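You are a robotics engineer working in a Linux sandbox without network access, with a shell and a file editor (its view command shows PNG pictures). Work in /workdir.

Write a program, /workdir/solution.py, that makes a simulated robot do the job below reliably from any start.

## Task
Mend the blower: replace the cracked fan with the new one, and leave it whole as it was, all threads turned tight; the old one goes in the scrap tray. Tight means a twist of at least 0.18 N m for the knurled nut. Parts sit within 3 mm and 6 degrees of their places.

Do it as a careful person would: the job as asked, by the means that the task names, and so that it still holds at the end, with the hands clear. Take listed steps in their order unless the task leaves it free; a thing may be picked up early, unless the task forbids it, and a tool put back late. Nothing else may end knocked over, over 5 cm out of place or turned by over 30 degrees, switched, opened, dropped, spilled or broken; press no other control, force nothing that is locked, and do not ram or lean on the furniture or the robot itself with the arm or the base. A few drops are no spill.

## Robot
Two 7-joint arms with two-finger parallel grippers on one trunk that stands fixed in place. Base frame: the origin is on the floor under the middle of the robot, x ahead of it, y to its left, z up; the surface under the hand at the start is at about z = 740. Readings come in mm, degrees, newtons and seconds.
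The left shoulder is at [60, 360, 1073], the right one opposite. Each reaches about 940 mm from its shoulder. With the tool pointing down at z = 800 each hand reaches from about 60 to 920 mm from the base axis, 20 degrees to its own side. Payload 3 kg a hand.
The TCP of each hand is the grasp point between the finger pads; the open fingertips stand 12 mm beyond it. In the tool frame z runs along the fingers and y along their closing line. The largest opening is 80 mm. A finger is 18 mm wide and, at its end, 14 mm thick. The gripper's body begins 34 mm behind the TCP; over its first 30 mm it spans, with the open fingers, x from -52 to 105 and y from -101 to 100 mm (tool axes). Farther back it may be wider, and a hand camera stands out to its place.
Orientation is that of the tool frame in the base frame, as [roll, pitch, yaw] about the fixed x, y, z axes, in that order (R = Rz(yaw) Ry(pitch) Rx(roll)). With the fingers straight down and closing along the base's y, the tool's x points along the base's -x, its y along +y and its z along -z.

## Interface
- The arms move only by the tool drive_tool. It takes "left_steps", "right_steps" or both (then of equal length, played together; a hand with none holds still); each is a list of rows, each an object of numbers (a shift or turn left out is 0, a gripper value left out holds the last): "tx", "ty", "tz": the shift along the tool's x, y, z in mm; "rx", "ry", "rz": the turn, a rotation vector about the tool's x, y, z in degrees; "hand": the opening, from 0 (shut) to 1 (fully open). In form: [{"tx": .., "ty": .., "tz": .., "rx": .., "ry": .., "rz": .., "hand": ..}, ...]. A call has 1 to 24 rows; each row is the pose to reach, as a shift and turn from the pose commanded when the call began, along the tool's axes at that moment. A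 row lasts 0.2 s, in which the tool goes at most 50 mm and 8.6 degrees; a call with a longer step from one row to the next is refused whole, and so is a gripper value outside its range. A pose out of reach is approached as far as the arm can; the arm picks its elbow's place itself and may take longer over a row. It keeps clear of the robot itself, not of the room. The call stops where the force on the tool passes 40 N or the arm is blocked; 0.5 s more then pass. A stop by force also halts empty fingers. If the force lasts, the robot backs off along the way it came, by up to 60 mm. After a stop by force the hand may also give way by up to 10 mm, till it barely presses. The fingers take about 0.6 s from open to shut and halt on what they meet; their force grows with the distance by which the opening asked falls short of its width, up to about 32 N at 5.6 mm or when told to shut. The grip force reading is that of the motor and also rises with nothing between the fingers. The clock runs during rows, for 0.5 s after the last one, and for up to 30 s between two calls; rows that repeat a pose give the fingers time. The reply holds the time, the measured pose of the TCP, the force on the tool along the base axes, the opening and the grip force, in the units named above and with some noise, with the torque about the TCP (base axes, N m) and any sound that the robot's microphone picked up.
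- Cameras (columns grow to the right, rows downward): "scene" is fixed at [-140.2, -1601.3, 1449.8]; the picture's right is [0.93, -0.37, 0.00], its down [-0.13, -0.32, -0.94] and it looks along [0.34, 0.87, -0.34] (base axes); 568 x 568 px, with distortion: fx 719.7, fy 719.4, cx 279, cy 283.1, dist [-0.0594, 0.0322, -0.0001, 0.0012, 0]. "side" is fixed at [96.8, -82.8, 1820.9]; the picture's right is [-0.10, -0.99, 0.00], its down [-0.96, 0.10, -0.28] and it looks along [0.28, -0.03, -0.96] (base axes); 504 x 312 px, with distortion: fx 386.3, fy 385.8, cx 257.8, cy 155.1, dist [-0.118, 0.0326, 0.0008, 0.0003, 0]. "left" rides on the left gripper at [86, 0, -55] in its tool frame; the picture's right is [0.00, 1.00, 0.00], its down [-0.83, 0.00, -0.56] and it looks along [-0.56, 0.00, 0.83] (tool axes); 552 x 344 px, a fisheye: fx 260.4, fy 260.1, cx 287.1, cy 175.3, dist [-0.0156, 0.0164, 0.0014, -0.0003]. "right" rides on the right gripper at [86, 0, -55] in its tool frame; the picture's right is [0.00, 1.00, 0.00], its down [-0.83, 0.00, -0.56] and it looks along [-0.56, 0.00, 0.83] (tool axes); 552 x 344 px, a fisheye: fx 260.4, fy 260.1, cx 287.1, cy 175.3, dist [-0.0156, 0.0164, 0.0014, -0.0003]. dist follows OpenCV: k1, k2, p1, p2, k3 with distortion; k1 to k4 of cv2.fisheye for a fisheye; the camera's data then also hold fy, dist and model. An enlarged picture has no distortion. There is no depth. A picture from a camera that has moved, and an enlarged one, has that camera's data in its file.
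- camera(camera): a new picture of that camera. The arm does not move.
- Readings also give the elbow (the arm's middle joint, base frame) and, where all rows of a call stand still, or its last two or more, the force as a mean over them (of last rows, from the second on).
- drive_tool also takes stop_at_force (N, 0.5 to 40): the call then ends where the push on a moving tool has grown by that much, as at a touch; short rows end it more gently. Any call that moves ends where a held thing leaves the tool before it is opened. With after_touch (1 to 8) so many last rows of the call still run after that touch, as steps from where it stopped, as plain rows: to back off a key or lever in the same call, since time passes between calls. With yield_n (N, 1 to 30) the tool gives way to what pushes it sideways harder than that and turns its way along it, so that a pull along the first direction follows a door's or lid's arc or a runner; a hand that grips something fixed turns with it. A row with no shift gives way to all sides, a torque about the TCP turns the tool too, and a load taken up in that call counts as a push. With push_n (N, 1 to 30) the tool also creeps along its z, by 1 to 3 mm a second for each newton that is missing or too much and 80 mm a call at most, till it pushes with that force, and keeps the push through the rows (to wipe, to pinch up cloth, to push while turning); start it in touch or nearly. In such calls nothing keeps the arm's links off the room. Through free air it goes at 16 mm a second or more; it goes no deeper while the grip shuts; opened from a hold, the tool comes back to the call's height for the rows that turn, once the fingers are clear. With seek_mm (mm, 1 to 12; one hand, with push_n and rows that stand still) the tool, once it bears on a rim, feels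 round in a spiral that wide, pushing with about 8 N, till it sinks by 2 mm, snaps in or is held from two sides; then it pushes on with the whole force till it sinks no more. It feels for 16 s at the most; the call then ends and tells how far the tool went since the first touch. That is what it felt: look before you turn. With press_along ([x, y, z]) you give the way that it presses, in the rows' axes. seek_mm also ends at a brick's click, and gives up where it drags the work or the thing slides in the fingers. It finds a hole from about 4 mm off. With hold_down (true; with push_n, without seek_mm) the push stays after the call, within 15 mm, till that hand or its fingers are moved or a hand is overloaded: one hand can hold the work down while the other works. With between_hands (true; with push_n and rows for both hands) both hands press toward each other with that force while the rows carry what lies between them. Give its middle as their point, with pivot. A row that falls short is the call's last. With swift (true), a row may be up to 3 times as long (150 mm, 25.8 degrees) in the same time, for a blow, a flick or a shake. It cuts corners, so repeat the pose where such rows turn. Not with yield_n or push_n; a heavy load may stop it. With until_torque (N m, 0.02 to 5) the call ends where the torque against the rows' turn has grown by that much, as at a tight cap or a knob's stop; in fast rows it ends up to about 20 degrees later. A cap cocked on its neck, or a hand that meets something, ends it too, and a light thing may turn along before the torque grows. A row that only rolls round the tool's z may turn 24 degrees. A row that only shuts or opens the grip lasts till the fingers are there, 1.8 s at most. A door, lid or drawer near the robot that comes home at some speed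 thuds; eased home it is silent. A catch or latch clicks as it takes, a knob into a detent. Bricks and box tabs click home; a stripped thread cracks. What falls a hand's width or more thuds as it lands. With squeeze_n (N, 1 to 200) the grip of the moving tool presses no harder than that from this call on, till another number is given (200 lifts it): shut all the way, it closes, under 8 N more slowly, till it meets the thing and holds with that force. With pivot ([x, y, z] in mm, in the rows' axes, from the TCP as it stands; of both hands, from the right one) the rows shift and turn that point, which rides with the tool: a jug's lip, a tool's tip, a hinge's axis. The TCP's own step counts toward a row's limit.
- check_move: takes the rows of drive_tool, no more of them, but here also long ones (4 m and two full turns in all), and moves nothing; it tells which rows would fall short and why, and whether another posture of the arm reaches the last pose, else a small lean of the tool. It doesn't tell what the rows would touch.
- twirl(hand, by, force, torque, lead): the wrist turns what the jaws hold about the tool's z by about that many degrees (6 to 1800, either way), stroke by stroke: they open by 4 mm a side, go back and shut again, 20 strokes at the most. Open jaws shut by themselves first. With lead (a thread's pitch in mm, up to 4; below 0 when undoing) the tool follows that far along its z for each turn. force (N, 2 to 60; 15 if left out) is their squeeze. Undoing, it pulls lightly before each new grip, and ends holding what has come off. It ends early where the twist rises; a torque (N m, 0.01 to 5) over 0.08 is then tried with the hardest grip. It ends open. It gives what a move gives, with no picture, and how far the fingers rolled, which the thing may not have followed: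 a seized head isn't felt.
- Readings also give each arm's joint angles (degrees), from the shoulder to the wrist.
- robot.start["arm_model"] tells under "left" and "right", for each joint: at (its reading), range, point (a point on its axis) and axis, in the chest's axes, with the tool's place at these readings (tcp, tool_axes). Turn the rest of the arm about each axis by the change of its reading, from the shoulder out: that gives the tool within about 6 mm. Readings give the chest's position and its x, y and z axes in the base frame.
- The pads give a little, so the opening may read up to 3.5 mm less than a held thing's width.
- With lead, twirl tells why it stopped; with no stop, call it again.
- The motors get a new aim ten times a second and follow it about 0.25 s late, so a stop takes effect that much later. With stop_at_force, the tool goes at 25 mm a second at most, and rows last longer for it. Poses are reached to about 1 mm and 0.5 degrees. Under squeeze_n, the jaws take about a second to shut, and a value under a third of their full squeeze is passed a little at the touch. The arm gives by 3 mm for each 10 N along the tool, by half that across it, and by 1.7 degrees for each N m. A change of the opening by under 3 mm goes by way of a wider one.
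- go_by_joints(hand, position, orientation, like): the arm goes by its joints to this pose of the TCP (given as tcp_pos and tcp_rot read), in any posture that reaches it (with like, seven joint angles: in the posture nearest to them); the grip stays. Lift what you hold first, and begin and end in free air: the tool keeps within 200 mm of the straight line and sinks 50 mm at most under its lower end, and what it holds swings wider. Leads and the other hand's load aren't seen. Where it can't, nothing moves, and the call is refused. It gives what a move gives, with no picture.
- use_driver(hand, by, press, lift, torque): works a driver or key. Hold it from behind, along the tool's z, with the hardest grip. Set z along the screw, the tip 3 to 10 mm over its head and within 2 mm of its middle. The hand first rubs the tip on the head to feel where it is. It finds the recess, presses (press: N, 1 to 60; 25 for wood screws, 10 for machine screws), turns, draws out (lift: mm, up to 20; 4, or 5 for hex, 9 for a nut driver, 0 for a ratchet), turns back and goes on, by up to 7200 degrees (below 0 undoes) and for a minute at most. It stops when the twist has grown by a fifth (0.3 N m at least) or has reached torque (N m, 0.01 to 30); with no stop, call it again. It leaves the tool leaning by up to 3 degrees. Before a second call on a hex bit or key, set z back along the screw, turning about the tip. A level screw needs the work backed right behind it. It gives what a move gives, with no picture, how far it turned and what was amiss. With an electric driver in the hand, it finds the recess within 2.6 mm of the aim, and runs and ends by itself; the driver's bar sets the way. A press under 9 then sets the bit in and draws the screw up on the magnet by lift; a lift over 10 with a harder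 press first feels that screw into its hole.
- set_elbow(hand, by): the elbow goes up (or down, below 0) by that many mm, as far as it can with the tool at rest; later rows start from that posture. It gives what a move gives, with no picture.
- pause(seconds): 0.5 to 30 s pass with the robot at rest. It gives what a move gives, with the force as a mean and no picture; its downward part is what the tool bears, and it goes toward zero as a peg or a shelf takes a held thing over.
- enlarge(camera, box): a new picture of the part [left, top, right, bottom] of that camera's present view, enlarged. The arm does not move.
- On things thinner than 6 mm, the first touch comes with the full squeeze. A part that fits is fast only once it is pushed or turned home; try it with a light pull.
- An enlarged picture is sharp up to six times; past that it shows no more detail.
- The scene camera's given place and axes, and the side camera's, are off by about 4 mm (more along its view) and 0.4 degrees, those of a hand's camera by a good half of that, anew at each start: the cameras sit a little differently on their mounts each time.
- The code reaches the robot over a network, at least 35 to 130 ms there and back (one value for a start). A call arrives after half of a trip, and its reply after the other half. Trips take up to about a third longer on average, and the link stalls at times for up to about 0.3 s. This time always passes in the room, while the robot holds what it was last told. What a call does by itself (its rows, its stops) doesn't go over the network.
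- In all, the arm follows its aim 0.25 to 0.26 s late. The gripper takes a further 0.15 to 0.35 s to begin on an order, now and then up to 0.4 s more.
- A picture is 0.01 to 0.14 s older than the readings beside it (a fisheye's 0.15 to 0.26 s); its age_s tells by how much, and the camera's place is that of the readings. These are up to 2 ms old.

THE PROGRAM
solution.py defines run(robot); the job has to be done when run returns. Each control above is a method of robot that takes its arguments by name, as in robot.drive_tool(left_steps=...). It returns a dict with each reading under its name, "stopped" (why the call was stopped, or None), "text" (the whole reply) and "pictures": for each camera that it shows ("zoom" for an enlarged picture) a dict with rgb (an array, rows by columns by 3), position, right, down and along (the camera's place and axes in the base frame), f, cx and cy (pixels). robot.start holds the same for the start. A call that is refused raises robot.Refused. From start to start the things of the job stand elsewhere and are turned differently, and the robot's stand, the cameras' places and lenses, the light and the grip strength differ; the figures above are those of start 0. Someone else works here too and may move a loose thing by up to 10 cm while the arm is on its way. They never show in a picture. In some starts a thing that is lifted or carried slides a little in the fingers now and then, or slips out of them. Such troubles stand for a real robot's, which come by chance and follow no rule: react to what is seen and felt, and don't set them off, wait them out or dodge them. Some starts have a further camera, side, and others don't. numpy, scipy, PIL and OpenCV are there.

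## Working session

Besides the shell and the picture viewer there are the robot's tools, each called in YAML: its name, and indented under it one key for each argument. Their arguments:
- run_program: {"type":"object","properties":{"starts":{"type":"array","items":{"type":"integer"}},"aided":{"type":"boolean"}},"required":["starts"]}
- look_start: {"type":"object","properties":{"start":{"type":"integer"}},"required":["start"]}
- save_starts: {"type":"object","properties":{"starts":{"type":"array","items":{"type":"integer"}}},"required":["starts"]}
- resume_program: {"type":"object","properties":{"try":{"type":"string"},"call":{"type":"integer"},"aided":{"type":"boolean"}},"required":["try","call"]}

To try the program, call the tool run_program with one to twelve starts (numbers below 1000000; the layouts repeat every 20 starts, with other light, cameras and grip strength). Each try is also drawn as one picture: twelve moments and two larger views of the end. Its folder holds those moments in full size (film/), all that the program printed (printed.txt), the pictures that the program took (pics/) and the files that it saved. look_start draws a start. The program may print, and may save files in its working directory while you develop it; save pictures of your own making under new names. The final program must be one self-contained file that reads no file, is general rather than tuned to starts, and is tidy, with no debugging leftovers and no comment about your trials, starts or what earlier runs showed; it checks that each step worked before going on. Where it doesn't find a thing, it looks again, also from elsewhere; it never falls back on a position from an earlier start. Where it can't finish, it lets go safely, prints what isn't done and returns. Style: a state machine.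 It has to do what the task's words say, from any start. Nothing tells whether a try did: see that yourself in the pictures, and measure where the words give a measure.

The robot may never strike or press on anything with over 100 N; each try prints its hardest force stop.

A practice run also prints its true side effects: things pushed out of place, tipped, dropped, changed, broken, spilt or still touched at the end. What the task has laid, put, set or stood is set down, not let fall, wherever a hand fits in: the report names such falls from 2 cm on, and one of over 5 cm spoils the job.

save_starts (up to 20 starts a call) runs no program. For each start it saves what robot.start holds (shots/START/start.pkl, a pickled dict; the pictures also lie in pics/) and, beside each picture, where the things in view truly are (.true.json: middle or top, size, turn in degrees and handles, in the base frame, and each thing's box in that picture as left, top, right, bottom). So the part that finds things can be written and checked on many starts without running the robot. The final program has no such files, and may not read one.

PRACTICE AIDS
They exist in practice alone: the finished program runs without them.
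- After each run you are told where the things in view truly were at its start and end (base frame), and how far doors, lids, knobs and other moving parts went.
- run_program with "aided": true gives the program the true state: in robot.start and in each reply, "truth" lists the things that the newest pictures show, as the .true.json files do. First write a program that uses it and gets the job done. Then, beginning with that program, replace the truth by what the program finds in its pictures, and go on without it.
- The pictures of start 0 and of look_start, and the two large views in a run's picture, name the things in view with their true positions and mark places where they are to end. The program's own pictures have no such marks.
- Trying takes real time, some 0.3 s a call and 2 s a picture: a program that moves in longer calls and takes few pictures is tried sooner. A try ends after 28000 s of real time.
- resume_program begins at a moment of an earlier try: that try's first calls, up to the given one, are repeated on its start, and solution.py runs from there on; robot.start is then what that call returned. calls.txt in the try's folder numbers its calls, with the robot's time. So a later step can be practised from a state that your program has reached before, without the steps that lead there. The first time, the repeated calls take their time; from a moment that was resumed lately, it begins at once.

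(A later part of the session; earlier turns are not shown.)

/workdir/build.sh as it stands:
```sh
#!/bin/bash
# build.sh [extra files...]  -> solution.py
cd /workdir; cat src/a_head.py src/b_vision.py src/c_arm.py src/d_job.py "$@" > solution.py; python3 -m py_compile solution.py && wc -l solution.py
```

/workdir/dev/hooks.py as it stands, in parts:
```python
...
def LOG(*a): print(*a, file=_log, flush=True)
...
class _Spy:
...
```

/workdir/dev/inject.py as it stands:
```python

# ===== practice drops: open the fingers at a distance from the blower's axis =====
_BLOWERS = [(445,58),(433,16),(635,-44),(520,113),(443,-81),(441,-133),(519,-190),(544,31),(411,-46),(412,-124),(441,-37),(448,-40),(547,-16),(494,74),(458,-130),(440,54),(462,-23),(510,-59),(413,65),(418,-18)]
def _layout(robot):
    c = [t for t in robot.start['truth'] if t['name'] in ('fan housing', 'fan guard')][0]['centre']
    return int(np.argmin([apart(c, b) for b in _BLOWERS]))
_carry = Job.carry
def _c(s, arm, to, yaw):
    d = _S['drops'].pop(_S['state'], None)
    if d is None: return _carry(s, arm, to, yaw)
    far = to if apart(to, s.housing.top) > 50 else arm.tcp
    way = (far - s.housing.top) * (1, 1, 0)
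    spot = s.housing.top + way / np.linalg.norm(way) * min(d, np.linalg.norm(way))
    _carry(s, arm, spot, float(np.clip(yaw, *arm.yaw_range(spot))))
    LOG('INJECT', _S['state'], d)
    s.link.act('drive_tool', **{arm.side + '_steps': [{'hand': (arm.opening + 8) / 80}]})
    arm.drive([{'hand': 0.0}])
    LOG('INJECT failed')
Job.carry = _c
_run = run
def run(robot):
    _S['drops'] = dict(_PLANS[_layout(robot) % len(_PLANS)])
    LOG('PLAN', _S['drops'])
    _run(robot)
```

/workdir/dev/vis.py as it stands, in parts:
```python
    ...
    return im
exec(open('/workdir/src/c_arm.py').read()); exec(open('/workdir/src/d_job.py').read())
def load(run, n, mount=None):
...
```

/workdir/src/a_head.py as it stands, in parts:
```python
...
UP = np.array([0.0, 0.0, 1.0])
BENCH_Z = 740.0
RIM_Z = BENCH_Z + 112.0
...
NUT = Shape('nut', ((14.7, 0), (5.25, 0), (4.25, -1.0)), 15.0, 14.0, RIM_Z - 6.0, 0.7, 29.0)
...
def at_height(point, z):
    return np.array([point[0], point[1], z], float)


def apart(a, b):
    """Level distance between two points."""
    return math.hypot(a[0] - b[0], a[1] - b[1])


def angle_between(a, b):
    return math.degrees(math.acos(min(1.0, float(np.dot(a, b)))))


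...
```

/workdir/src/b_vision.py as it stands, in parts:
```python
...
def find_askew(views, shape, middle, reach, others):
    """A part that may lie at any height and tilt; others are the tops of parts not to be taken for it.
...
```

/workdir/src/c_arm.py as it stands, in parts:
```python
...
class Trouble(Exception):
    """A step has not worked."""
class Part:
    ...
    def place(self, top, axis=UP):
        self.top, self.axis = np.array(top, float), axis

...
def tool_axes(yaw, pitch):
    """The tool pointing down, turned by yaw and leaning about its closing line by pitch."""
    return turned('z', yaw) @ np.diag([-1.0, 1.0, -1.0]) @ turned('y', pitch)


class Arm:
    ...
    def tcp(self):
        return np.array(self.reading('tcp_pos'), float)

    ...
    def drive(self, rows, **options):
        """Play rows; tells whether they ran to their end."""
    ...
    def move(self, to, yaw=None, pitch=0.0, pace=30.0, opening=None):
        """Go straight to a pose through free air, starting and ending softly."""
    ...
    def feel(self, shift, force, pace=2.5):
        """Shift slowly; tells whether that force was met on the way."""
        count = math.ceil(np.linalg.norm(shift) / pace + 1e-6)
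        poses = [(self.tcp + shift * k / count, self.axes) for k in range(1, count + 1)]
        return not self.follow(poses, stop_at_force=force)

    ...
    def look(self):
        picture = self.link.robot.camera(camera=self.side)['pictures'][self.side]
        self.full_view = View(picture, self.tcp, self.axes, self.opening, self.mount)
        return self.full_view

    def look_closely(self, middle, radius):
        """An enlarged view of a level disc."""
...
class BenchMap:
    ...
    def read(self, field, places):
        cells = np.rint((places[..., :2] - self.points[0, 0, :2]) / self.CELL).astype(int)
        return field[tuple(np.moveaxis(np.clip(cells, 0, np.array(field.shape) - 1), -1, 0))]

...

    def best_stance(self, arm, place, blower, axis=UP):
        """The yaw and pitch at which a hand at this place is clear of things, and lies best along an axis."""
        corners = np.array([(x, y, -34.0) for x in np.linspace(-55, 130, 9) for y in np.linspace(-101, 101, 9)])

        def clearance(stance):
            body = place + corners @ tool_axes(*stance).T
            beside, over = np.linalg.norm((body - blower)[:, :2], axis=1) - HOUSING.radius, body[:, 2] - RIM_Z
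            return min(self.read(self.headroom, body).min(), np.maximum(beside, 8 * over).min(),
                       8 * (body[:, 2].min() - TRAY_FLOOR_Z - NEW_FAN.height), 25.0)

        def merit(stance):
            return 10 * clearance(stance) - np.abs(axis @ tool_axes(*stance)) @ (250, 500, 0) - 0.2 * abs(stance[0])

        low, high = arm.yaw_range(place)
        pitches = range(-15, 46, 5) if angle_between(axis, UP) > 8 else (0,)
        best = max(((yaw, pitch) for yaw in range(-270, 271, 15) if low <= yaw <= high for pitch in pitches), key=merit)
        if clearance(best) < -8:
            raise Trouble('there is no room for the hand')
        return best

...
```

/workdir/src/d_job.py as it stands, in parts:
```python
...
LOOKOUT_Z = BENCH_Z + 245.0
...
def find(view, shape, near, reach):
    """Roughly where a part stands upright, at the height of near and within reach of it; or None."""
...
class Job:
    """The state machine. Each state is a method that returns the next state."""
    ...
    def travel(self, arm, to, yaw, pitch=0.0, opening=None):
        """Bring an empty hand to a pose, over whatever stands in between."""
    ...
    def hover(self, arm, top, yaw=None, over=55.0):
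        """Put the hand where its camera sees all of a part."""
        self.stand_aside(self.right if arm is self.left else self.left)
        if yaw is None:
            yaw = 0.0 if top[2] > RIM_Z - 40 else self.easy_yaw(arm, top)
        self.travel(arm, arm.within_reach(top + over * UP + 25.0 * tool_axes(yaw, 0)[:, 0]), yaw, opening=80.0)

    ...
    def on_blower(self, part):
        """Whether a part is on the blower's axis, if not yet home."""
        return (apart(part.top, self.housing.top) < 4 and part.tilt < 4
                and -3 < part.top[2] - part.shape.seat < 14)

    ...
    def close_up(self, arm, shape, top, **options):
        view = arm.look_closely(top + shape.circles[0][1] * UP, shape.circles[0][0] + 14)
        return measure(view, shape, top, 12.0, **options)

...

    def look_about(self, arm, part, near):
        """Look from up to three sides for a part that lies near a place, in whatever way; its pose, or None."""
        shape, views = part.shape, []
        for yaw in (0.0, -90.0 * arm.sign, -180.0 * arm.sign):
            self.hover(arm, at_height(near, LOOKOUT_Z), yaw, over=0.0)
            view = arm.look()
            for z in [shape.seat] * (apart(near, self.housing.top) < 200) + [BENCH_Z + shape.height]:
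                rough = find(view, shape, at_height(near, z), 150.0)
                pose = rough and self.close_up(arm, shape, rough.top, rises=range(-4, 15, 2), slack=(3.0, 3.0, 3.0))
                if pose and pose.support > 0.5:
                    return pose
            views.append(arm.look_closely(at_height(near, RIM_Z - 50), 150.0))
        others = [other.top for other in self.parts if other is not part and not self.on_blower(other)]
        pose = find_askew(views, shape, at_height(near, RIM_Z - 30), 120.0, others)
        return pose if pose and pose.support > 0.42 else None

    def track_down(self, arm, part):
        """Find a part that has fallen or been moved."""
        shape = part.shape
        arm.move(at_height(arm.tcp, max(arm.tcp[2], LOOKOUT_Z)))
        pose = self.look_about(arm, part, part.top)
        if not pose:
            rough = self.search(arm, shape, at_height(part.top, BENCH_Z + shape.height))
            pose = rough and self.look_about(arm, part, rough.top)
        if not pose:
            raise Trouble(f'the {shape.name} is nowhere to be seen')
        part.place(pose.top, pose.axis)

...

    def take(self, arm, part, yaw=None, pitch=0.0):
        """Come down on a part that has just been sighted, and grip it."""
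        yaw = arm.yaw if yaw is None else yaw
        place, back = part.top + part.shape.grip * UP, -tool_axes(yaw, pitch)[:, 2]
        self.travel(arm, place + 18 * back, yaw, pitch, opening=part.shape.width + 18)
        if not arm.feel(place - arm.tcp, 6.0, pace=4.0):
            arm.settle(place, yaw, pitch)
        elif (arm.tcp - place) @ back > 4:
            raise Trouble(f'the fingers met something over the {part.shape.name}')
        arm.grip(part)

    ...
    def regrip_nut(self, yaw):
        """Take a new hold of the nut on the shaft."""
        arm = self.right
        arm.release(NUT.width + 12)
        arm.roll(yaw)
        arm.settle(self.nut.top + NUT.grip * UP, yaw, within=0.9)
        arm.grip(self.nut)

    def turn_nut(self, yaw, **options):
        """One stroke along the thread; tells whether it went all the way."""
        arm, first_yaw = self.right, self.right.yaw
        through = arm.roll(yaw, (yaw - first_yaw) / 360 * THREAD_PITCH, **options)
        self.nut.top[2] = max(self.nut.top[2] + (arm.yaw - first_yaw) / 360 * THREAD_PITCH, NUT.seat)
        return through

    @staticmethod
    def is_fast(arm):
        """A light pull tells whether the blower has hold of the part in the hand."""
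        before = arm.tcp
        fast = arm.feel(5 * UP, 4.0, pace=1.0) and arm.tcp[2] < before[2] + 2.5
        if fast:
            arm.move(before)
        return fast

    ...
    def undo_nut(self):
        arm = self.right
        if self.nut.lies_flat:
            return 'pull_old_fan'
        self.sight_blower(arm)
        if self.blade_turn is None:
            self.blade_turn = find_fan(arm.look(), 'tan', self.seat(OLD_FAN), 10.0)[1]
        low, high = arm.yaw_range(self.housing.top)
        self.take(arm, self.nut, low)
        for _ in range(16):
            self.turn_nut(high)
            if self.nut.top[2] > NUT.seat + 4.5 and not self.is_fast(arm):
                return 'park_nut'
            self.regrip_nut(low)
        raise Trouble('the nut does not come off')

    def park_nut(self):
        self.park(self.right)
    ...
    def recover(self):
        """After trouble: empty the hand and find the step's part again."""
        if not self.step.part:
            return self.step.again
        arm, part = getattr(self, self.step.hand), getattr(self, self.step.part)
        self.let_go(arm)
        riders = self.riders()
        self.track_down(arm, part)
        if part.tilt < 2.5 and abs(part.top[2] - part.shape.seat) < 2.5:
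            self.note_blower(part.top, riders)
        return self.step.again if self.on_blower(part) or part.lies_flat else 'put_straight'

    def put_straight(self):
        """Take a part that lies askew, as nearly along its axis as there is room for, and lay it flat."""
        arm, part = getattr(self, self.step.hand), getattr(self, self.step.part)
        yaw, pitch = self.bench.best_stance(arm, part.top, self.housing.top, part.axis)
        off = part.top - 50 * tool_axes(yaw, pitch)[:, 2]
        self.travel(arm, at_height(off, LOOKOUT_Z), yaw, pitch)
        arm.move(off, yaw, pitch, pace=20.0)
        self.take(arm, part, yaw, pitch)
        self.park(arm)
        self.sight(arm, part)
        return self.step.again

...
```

resume_program:
  try: "017_start86"
  call: 110
  aided: true

```text
start 86: the program ran to its end; ended at 211 s after 23 calls; force stops 0; side effects: fu nut is still touched; picture: runs/019_start86/film.png
truly, at the start (base frame, mm): fan housing middle [441.0, -133.0, 796.0], turned -93.0 degrees; fan middle [453.0, 201.0, 758.0], turned -10.0 degrees; knurled nut middle [441.0, -133.0, 839.0], turned -93.0 degrees; fan guard middle [441.0, -133.0, 858.0], turned -93.0 degrees; cracked fan middle [436.0, -135.0, 814.0], turned -93.0 degrees; scrap top [437.0, -418.0, 744.0], turned -75.0 degrees; scrap tray middle [437.0, -418.0, 755.0], turned -75.0 degrees; leaflet middle [776.0, -195.0, 873.0], turned -100.0 degrees
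truly, at the end (base frame, mm): fan housing middle [439.0, -134.0, 796.0], turned -81.0 degrees; fan middle [453.0, 201.0, 758.0], turned -10.0 degrees; knurled nut middle [438.0, -133.0, 852.0], turned -139.0 degrees; fan guard middle [690.0, 224.0, 754.0], turned -93.0 degrees; cracked fan middle [434.0, -137.0, 814.0], turned -82.0 degrees; scrap top [437.0, -418.0, 744.0], turned -75.0 degrees; scrap tray middle [437.0, -418.0, 755.0], turned -75.0 degrees; leaflet middle [776.0, -195.0, 873.0], turned -100.0 degrees
```

```bash
cd /workdir; cat runs/019_start86/log.txt | cut -c1-200
```

```text
   180.4 r drive n4  [439.0, -133.7, 853.8] [179.9, -0.1, 122.4] F [-0.6, 1.1, 3.4] T -0.24 w 29.0 40.6 
       {'housing': ([439.0, -134.0], -92.0, 0, 852.0), 'led nut': ([439.0, -134.0], -150.0, 0, 853.0)}
   181.7 r drive n4  [438.6, -133.3, 853.9] [-180.0, -0.1, 134.9] F [-1.7, -0.3, 4.0] T 0.03 w 28.1 40.9 
       {'housing': ([439.0, -134.0], -92.0, 0, 852.0), 'led nut': ([439.0, -134.0], -150.0, 0, 853.0)}
   183.1 r drive n4  [438.3, -133.3, 853.9] [180.0, -0.1, 145.8] F [-1.8, 0.4, 3.5] T -0.53 w 28.9 41.0 
       {'housing': ([439.0, -134.0], -92.0, 0, 852.0), 'led nut': ([439.0, -134.0], -150.0, 0, 853.0)}
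   184.4 r drive n4  [438.4, -133.6, 853.9] [180.0, 0.0, 158.5] F [-0.9, -0.9, 4.5] T -0.21 w 29.2 40.7 
       {'housing': ([439.0, -134.0], -92.0, 0, 852.0), 'led nut': ([439.0, -134.0], -150.0, 0, 853.0)}
   185.8 r drive n4  [438.5, -133.7, 853.9] [180.0, 0.1, 170.9] F [-0.4, 0.0, 0.7] T 0.03 w 28.4 41.2 
       {'housing': ([439.0, -134.0], -92.0, 0, 852.0), 'led nut': ([439.0, -134.0], -150.0, 0, 853.0)}
   187.1 r drive n4  [439.0, -133.9, 853.8] [-180.0, 0.1, -178.4] F [-0.4, -2.9, 3.7] T -0.53 w 29.1 41.3 
       {'housing': ([439.0, -134.0], -92.0, 0, 852.0), 'led nut': ([439.0, -134.0], -150.0, 0, 853.0)}
   188.5 r drive n4  [438.8, -133.9, 853.8] [180.0, 0.1, -165.5] F [-0.6, 0.3, 0.2] T -0.23 w 29.0 41.1 
       {'housing': ([439.0, -134.0], -92.0, 0, 852.0), 'led nut': ([439.0, -134.0], -150.0, 0, 853.0)}
   189.8 r drive n4  [438.7, -134.0, 853.8] [-179.9, 0.1, -153.3] F [0.7, -3.0, -0.3] T 0.02 w 28.3 40.6 
       {'housing': ([439.0, -134.0], -92.0, 0, 852.0), 'led nut': ([439.0, -134.0], -150.0, 0, 853.0)}
   191.2 r drive n4  [439.0, -133.4, 853.8] [-179.9, 0.1, -142.0] F [-0.8, -0.4, -0.1] T -0.5 w 28.3 41.0 
       {'housing': ([439.0, -133.0], -87.0, 0, 852.0), 'led nut': ([439.0, -133.0], -144.0, 0, 853.0)}
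   192.5 r drive n4  [439.0, -133.4, 853.8] [-179.9, 0.2, -129.8] F [-0.2, -0.4, 3.5] T -0.41 w 29.0 41.3 
       {'housing': ([439.0, -133.0], -86.0, 0, 852.0), 'led nut': ([439.0, -133.0], -144.0, 0, 853.0)}
   193.9 r drive n4  [438.9, -133.8, 853.8] [-179.9, 0.3, -117.2] F [1.9, 0.8, 0.8] T -0.07 w 29.3 41.6 
       {'housing': ([439.0, -133.0], -86.0, 0, 852.0), 'led nut': ([439.0, -133.0], -144.0, 0, 853.0)}
   195.2 r drive n4  [438.9, -134.0, 853.8] [-179.9, 0.3, -106.3] F [0.0, -0.4, -0.2] T -0.56 w 28.0 40.9 
       {'housing': ([439.0, -133.0], -86.0, 0, 852.0), 'led nut': ([439.0, -133.0], -143.0, 0, 853.0)}
   196.6 r drive n4  [439.0, -134.1, 853.9] [-179.9, 0.2, -93.9] F [1.1, -0.1, 0.5] T -0.32 w 29.0 41.3 
       {'housing': ([439.0, -133.0], -86.0, 0, 852.0), 'led nut': ([439.0, -133.0], -143.0, 0, 853.0)}
   198.0 r drive n4  [439.1, -133.8, 853.8] [-179.9, 0.2, -81.4] F [0.4, 0.2, -0.2] T -0.11 w 29.1 40.8 
       {'housing': ([439.0, -133.0], -86.0, 0, 852.0), 'led nut': ([439.0, -133.0], -143.0, 0, 853.0)}
   199.3 r drive n4  [439.3, -133.8, 853.9] [-179.9, 0.2, -70.2] F [-1.3, -0.4, 0.0] T -0.48 w 28.0 41.6 
       {'housing': ([439.0, -133.0], -85.0, 0, 852.0), 'led nut': ([439.0, -133.0], -143.0, 0, 853.0)}
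   200.7 r drive n4  [439.2, -133.5, 853.9] [-180.0, 0.1, -57.6] F [-1.3, 1.1, -0.3] T -0.36 w 28.9 40.8 
       {'housing': ([439.0, -133.0], -85.0, 0, 852.0), 'led nut': ([439.0, -133.0], -143.0, 0, 853.0)}
   202.1 r drive n4  [439.5, -133.7, 853.9] [180.0, 0.1, -45.2] F [-0.8, -0.4, 2.6] T -0.17 w 28.8 41.1 
       {'housing': ([439.0, -133.0], -85.0, 0, 852.0), 'led nut': ([439.0, -133.0], -143.0, 0, 853.0)}
   203.4 r drive n4  [439.1, -133.5, 853.8] [-179.9, 0.1, -34.1] F [2.7, 1.8, 2.2] T -0.4 w 28.0 41.0 
       {'housing': ([439.0, -133.0], -85.0, 0, 852.0), 'led nut': ([439.0, -133.0], -143.0, 0, 853.0)}
   204.8 r drive n4  [438.9, -133.6, 853.8] [180.0, 0.1, -21.9] F [-0.6, 1.1, 0.0] T -0.45 w 29.3 40.9 
       {'housing': ([439.0, -134.0], -84.0, 0, 852.0), 'led nut': ([439.0, -134.0], -142.0, 0, 853.0)}
   206.1 r drive n4  [439.3, -133.7, 853.8] [180.0, 0.1, -9.5] F [0.2, -0.7, 3.2] T -0.14 w 29.3 40.8 
       {'housing': ([439.0, -134.0], -84.0, 0, 852.0), 'led nut': ([439.0, -134.0], -142.0, 0, 853.0)}
   207.5 r drive n4  [438.6, -133.6, 853.8] [180.0, 0.0, 2.0] F [-0.4, 0.2, 1.0] T -0.32 w 27.8 41.2 
       {'housing': ([439.0, -134.0], -84.0, 0, 852.0), 'led nut': ([439.0, -134.0], -142.0, 0, 853.0)}
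   208.8 r drive n4  [438.9, -133.8, 853.8] [180.0, -0.1, 13.9] F [-1.3, -0.6, 2.7] T -0.54 w 28.9 41.0 
       {'housing': ([439.0, -134.0], -82.0, 0, 852.0), 'led nut': ([439.0, -134.0], -139.0, 0, 853.0)}
   210.8 r drive n7 {'stop_at_force': 12.0} [438.6, -133.0, 859.2] [-180.0, -0.1, 14.8] F [0.4, 0.4, 0.2] T -0.01 w 28.9 40.9 
       {'housing': ([439.0, -134.0], -81.0, 0, 852.0), 'led nut': ([438.0, -133.0], -139.0, 0, 859.0)}
```

```bash
cd /workdir; cat > dev/e11.py <<'E'

def run(robot):
    j = Job(_Spy(robot)); a = j.right
    def st(): LOG('      ', {t['name'][-7:]: (t['centre'][:2], t['yaw'], t['tilt'], t['foot_top_z'][1]) for t in j.link.readings.get('truth') or [] if t['name'] in ('fan housing', 'knurled nut')})
    for k in range(8):
        a.drive([{'tz': -0.8}, {'tz': -0.8}, {'tz': -0.8}])
        st()
E
./build.sh dev/hooks.py dev/e11.py
```

```text
1242 solution.py
```

resume_program:
  try: "017_start86"
  call: 110
  aided: true

```text
start 86: the program ran to its end; ended at 189 s after 8 calls; force stops 0; side effects: fu nut is still touched; picture: runs/020_start86/film.png
truly, at the start (base frame, mm): fan housing middle [441.0, -133.0, 796.0], turned -93.0 degrees; fan middle [453.0, 201.0, 758.0], turned -10.0 degrees; knurled nut middle [441.0, -133.0, 839.0], turned -93.0 degrees; fan guard middle [441.0, -133.0, 858.0], turned -93.0 degrees; cracked fan middle [436.0, -135.0, 814.0], turned -93.0 degrees; scrap top [437.0, -418.0, 744.0], turned -75.0 degrees; scrap tray middle [437.0, -418.0, 755.0], turned -75.0 degrees; leaflet middle [776.0, -195.0, 873.0], turned -100.0 degrees
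truly, at the end (base frame, mm): fan housing middle [438.0, -134.0, 796.0], turned -92.0 degrees; fan middle [453.0, 201.0, 758.0], turned -10.0 degrees; knurled nut middle [438.0, -134.0, 853.0], turned -151.0 degrees; fan guard middle [690.0, 224.0, 754.0], turned -93.0 degrees; cracked fan middle [433.0, -136.0, 814.0], turned -93.0 degrees; scrap top [437.0, -418.0, 744.0], turned -75.0 degrees; scrap tray middle [437.0, -418.0, 755.0], turned -75.0 degrees; leaflet middle [776.0, -195.0, 873.0], turned -100.0 degrees
```

resume_program:
  try: "017_start81"
  call: 141
  aided: true

```text
start 81: the program ran to its end; ended at 261 s after 8 calls; force stops 0; side effects: fu nut is still touched; picture: runs/021_start81/film.png
truly, at the start (base frame, mm): fan housing middle [445.0, 58.0, 796.0], turned -61.0 degrees; fan middle [509.0, 408.0, 758.0], turned 29.0 degrees; knurled nut middle [445.0, 58.0, 839.0], turned -61.0 degrees; fan guard middle [445.0, 58.0, 858.0], turned -61.0 degrees; cracked fan middle [442.0, 54.0, 814.0], turned -61.0 degrees; scrap top [466.0, -334.0, 744.0], turned -119.0 degrees; leaflet middle [797.0, -60.0, 873.0], turned -96.0 degrees; scrap tray middle [466.0, -334.0, 755.0], turned -119.0 degrees
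truly, at the end (base frame, mm): fan housing middle [443.0, 56.0, 796.0], turned -60.0 degrees; fan middle [509.0, 408.0, 758.0], turned 29.0 degrees; knurled nut middle [443.0, 56.0, 852.0], turned 95.0 degrees; fan guard middle [738.0, 349.0, 754.0], turned -106.0 degrees; cracked fan middle [440.0, 52.0, 814.0], turned -60.0 degrees; scrap top [466.0, -334.0, 744.0], turned -119.0 degrees; leaflet middle [797.0, -60.0, 873.0], turned -96.0 degrees; scrap tray middle [466.0, -334.0, 755.0], turned -119.0 degrees
```

```bash
cd /workdir; cat runs/020_start86/log.txt runs/021_start81/log.txt | cut -c1-200
```

```text
   180.2 r drive n3  [439.2, -133.2, 853.4] [-179.7, -0.1, 110.7] F [1.6, 1.1, 0.6] T -0.05 w 29.1 41.0 
       {'housing': ([439.0, -134.0], -92.0, 0, 852.0), 'led nut': ([439.0, -134.0], -151.0, 0, 853.0)}
   182.1 r drive n3  [437.9, -133.7, 853.5] [-179.8, -0.1, 110.7] F [0.7, 0.5, -1.8] T -0.02 w 29.1 40.0 
       {'housing': ([438.0, -134.0], -92.0, 0, 852.0), 'led nut': ([438.0, -134.0], -151.0, 0, 854.0)}
   183.4 r drive n3  [438.2, -133.4, 856.1] [179.8, -0.1, 110.7] F [0.4, -0.5, -0.9] T -0.01 w 29.1 41.1 
       {'housing': ([438.0, -134.0], -92.0, 0, 852.0), 'led nut': ([438.0, -134.0], -151.0, 1, 856.0)}
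   184.5 r drive n3  [438.4, -133.7, 856.7] [179.8, -0.1, 110.7] F [-0.1, -1.2, -0.8] T 0.01 w 29.1 41.2 
       {'housing': ([438.0, -134.0], -92.0, 0, 852.0), 'led nut': ([438.0, -134.0], -151.0, 1, 857.0)}
   185.7 r drive n3  [438.2, -133.7, 857.5] [179.8, -0.1, 110.7] F [-0.7, 0.1, -0.6] T -0.01 w 29.1 41.1 
       {'housing': ([438.0, -134.0], -92.0, 0, 852.0), 'led nut': ([438.0, -134.0], -151.0, 1, 858.0)}
   186.9 r drive n3  [438.2, -133.5, 858.5] [179.8, -0.1, 110.7] F [0.1, 0.4, -1.7] T -0.01 w 29.1 41.1 
       {'housing': ([438.0, -134.0], -92.0, 0, 852.0), 'led nut': ([438.0, -134.0], -151.0, 1, 859.0)}
   188.0 r drive n3  [438.5, -133.5, 859.3] [179.8, -0.1, 110.7] F [0.3, 0.4, 0.2] T 0.01 w 29.1 41.2 
       {'housing': ([438.0, -134.0], -92.0, 0, 852.0), 'led nut': ([438.0, -134.0], -151.0, 1, 859.0)}
   189.2 r drive n3  [438.1, -133.7, 860.1] [179.8, -0.1, 110.7] F [0.2, -0.3, -0.5] T -0.02 w 29.1 41.1 
       {'housing': ([438.0, -134.0], -92.0, 0, 852.0), 'led nut': ([438.0, -134.0], -151.0, 1, 860.0)}
   252.3 r drive n3  [442.9, 56.0, 854.2] [-180.0, 0.1, 159.6] F [-0.6, -0.2, 0.4] T -0.03 w 28.9 37.5 
       {'housing': ([443.0, 56.0], -60.0, 0, 852.0), 'led nut': ([443.0, 56.0], 95.0, 0, 853.0)}
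   253.5 r drive n3  [442.9, 56.0, 854.2] [-180.0, 0.1, 159.6] F [1.1, 0.3, -3.2] T 0.0 w 28.9 36.8 
       {'housing': ([443.0, 56.0], -60.0, 0, 852.0), 'led nut': ([443.0, 56.0], 95.0, 0, 853.0)}
   254.8 r drive n3  [442.5, 55.4, 856.0] [179.9, 0.1, 159.6] F [-0.5, -1.0, 0.2] T 0.01 w 28.9 37.0 
       {'housing': ([443.0, 56.0], -60.0, 0, 852.0), 'led nut': ([443.0, 56.0], 95.0, 0, 855.0)}
   256.0 r drive n3  [442.4, 55.6, 856.7] [-180.0, 0.1, 159.6] F [-1.2, -1.5, -0.1] T -0.04 w 28.9 36.7 
       {'housing': ([443.0, 56.0], -60.0, 0, 852.0), 'led nut': ([442.0, 56.0], 95.0, 0, 856.0)}
   257.3 r drive n3  [442.4, 55.6, 857.6] [-180.0, 0.1, 159.6] F [-0.3, -0.6, -0.4] T -0.02 w 28.9 37.5 
       {'housing': ([443.0, 56.0], -60.0, 0, 852.0), 'led nut': ([442.0, 56.0], 95.0, 0, 857.0)}
   258.5 r drive n3  [442.5, 55.4, 858.5] [-180.0, 0.1, 159.6] F [0.6, -0.4, -0.2] T -0.01 w 28.9 36.7 
       {'housing': ([443.0, 56.0], -60.0, 0, 852.0), 'led nut': ([442.0, 56.0], 95.0, 0, 858.0)}
   259.8 r drive n3  [442.5, 55.5, 859.2] [-180.0, 0.1, 159.6] F [0.2, -0.1, -0.7] T -0.02 w 28.9 36.9 
       {'housing': ([443.0, 56.0], -60.0, 0, 852.0), 'led nut': ([442.0, 55.0], 95.0, 0, 859.0)}
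   261.0 r drive n3  [443.2, 56.0, 859.9] [-180.0, 0.1, 159.6] F [-0.1, 0.5, -0.5] T 0.0 w 28.9 37.0 
       {'housing': ([443.0, 56.0], -60.0, 0, 852.0), 'led nut': ([443.0, 56.0], 95.0, 0, 859.0)}
```

```bash
cd /workdir; cp -r src /tmp/src_v2; python3 - <<'E'
import re
p='src/d_job.py'; s=open(p).read()
old=s[s.index("    def look_about("):s.index("    def track_down(")]
new='''    def look_about(self, arm, part, near):
        """Look from up to three sides for a part that lies near a place, in whatever way; its pose, or None.

        It stands upright if two views, taking it so, put it at the same place.
        """
        shape, views, upright = part.shape, [], []
        for yaw in (0.0, -90.0 * arm.sign, -180.0 * arm.sign):
            self.hover(arm, at_height(near, LOOKOUT_Z), yaw, over=0.0)
            view = arm.look()
            for z in [shape.seat] * (apart(near, self.housing.top) < 200) + [BENCH_Z + shape.height]:
                rough = find(view, shape, at_height(near, z), 150.0)
                pose = rough and self.close_up(arm, shape, rough.top, rises=range(-4, 15, 2), slack=(3.0, 3.0, 3.0))
                if pose and pose.support > 0.5:
                    if any(np.linalg.norm((pose.top - top) * (1, 1, 0.5)) < 2.5 for top in upright):
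                        return pose
                    upright.append(pose.top)
            views.append(arm.look_closely(at_height(near, RIM_Z - 50), 150.0))
        others = [other.top for other in self.parts if other is not part and not self.on_blower(other)]
        pose = find_askew(views, shape, at_height(near, RIM_Z - 30), 120.0, others)
        return pose if pose and pose.support > 0.42 else None

'''
s=s.replace(old,new)
old=s[s.index("        for _ in range(16):\n            self.turn_nut(high)"):s.index("        raise Trouble('the nut does not come off')")]
new='''        for _ in range(16):
            near_end = self.nut.top[2] > NUT.seat + 4.5
            if near_end and not self.is_fast(arm, 7.0):
                return 'park_nut'
            if arm.yaw > low + 10:
                self.regrip_nut(low)
            self.turn_nut(high, until_torque=0.15 if near_end else 1.0)
'''
s=s.replace(old,new)
s=s.replace('''    def is_fast(arm):
        """A light pull tells whether the blower has hold of the part in the hand."""
        before = arm.tcp
        fast = arm.feel(5 * UP, 4.0, pace=1.0) and arm.tcp[2] < before[2] + 2.5''','''    def is_fast(arm, pull=4.0):
        """A light pull tells whether the blower has hold of the part in the hand."""
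        before = arm.tcp
        fast = arm.feel(6 * UP, pull, pace=1.0) and arm.tcp[2] < before[2] + 2.5''')
s=s.replace('''        return self.step.again if self.on_blower(part) or part.lies_flat else 'put_straight'
''','''        in_the_open = part.lies_flat and apart(part.top, self.housing.top) > 190
        return self.step.again if in_the_open or self.on_blower(part) else 'put_straight'
''')
s=s.replace('''        """Take a part that lies askew, as nearly along its axis as there is room for, and lay it flat."""
        arm, part = getattr(self, self.step.hand), getattr(self, self.step.part)
        yaw, pitch = self.bench.best_stance(arm, part.top, self.housing.top, part.axis)''','''        """Take a part that lies awkwardly, as nearly along its axis as there is room for, and lay it flat."""
        arm, part = getattr(self, self.step.hand), getattr(self, self.step.part)
        yaw, pitch = self.bench.best_stance(arm, part.top, self.housing.top, part.axis, range(-15, 46, 5))''')
open(p,'w').write(s)
p='src/c_arm.py'; s=open(p).read()
s=s.replace("def best_stance(self, arm, place, blower, axis=UP):","def best_stance(self, arm, place, blower, axis=UP, pitches=(0,)):")
s=s.replace("        pitches = range(-15, 46, 5) if angle_between(axis, UP) > 8 else (0,)\n","")
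open(p,'w').write(s)
E
awk '/INJECT scrap/{f=1} f' runs/017_start82/log.txt | cut -c1-200 | sed -n 9,32p
```

```text
  MEASURE v26 cracked fan [464.9  -2.5 837.5] axis [-1.6  1.1] sup 0.60 intool [-55.    1.8 148.1] err [ 29.9   0.5 -55.5] tilt 6 yaw -43.0
STATE put_straight 262.5 | fan housing [433.  16. 852.] -43.0 0; fan [527. 386. 776.] 10.0 0; knurled nut [ 386. -480.  754.] -120.0 0; fan guard [355. 521. 769.] 34.0 0; cracked fan [435.  -3. 893.] 
   265.1 r drive n7  [465.8, -1.4, 985.0] [-179.9, 0.0, 150.2] F [0.0, 0.2, 0.6] T 0.02 w 80.1 0.1 
   266.8 r drive n6  [463.7, -2.2, 886.6] [179.7, 0.0, 150.2] F [-0.3, 0.0, 0.2] T 0.0 w 80.1 0.0 
   268.0 r drive n3  [466.9, -1.6, 866.1] [-178.8, 0.6, 149.7] F [-2.2, -3.7, 24.9] T -0.09 w 59.6 2.1 
   269.0 r drive n8 {'stop_at_force': 6.0} [467.4, -1.5, 866.6] [-178.9, 0.4, 149.6] F [0.8, 0.1, 3.5] T -0.01 w 59.0 0.3 stopped in row 2 (right hand): the force on the tool changed by as much as was
>>> Could not lay the cracked fan in the scrap tray: the fingers met something over the cracked fan.
STATE recover 269.0 | fan housing [433.  16. 852.] -43.0 0; fan [527. 386. 776.] 10.0 0; knurled nut [ 386. -480.  754.] -120.0 0; fan guard [355. 521. 769.] 34.0 0; cracked fan [442.   2. 899.] -43.0
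   270.5 r drive n5  [465.5, -5.7, 985.1] [178.9, -0.4, 149.7] F [-0.4, -0.5, 0.1] T 0.01 w 59.0 0.0 
   272.5 r drive n7  [440.9, -2.3, 985.0] [-180.0, -0.2, 179.9] F [0.2, -0.1, -0.3] T 0.02 w 79.9 0.2 
  FIND v27 cracked fan [462.4   2.5 832. ] sup 0.76 err [ 25.4   2.5 -59. ] tilt 5 yaw -43.0
  MEASURE v28 cracked fan [460.1   0.3 835.3] axis [0.7 2.7] sup 0.62 intool [-19.8   2.6 149.6] err [ 23.1   0.3 -55.7] tilt 5 yaw -43.0
STATE put_straight 272.5 | fan housing [433.  16. 852.] -43.0 0; fan [527. 386. 776.] 10.0 0; knurled nut [ 386. -480.  754.] -120.0 0; fan guard [355. 521. 769.] 34.0 0; cracked fan [437.   0. 891.] 
   273.9 r drive n1  [460.1, 1.4, 985.2] [-179.9, -0.3, 179.9] F [0.7, 0.7, -0.6] T 0.02 w 79.9 0.0 
   275.6 r drive n6  [459.9, -0.1, 885.2] [179.9, 0.4, -179.6] F [-1.2, 0.0, -0.7] T 0.02 w 79.9 0.1 
   276.8 r drive n3  [462.6, 1.6, 867.0] [-178.4, 0.8, 179.5] F [-3.6, -3.1, 32.6] T -0.12 w 59.5 2.0 
>>> Could not lay the cracked fan in the scrap tray: the right hand fell short of its aim.
STATE recover 276.8 | fan housing [433.  16. 852.] -43.0 0; fan [527. 386. 776.] 10.0 0; knurled nut [ 386. -480.  754.] -120.0 0; fan guard [355. 521. 769.] 34.0 0; cracked fan [444.   9. 898.] -46.0
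   278.4 r drive n5  [461.7, -2.6, 970.5] [178.2, -0.7, 179.7] F [-0.1, -0.7, 0.9] T 0.02 w 58.8 0.2 
>>> Could not lay the cracked fan in the scrap tray: the right hand fell short of its aim.
STATE give_up 278.4 | fan housing [433.  16. 852.] -43.0 0; fan [527. 386. 776.] 10.0 0; knurled nut [ 386. -480.  754.] -120.0 0; fan guard [355. 521. 769.] 34.0 0; cracked fan [440.   6. 888.] -46.0
   282.5 r drive n18  [430.9, -500.4, 1067.0] [-179.8, -0.1, 180.0] F [0.2, -1.2, -0.3] T 0.0 w 80.0 0.1 
>>> Not done: lay the cracked fan in the scrap tray; pick up the new fan; bring the new fan to the shaft; slide the new fan home; pick up the nut; bring the nut to the shaft; start the nut on its thre
```

```bash
cd /workdir; python3 - <<'E'
p='src/d_job.py'; s=open(p).read()
s=s.replace('''    def take(self, arm, part, yaw=None, pitch=0.0):''','''    def take(self, arm, part, yaw=None, pitch=0.0, standoff=18.0):''')
s=s.replace("self.travel(arm, place + 18 * back, yaw, pitch, opening=part.shape.width + 18)","self.travel(arm, place + standoff * back, yaw, pitch, opening=part.shape.width + 18)")
s=s.replace('''        off = part.top - 50 * tool_axes(yaw, pitch)[:, 2]
        self.travel(arm, at_height(off, LOOKOUT_Z), yaw, pitch)
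        arm.move(off, yaw, pitch, pace=20.0)
        self.take(arm, part, yaw, pitch)
''','''        self.travel(arm, at_height(part.top, LOOKOUT_Z), yaw, pitch)
        self.take(arm, part, yaw, pitch, standoff=50.0)
''')
open(p,'w').write(s)
E
cat > dev/plan1.py <<'E'
_PLANS = [dict(park_nut=0, scrap_old_fan=8, bring_new_fan=30), dict(scrap_old_fan=20, bring_nut=999),
          dict(scrap_old_fan=40, bring_guard=20), dict(scrap_old_fan=60, bring_new_fan=10),
          dict(scrap_old_fan=80, bring_nut=0), dict(park_nut=0, scrap_old_fan=30, bring_new_fan=150, bring_guard=65),
          dict(scrap_old_fan=130, bring_new_fan=110), dict(park_nut=130, scrap_old_fan=50, bring_new_fan=55, bring_guard=130),
          dict(park_nut=160, scrap_old_fan=4, bring_new_fan=80, bring_guard=175), dict(scrap_old_fan=14, bring_new_fan=0),
          dict(park_nut=20, scrap_old_fan=180, bring_new_fan=45, bring_guard=5), dict(scrap_old_fan=100, bring_new_fan=20, bring_guard=100)]
E
./build.sh dev/hooks.py dev/plan1.py dev/inject.py
```

```text
1270 solution.py
```

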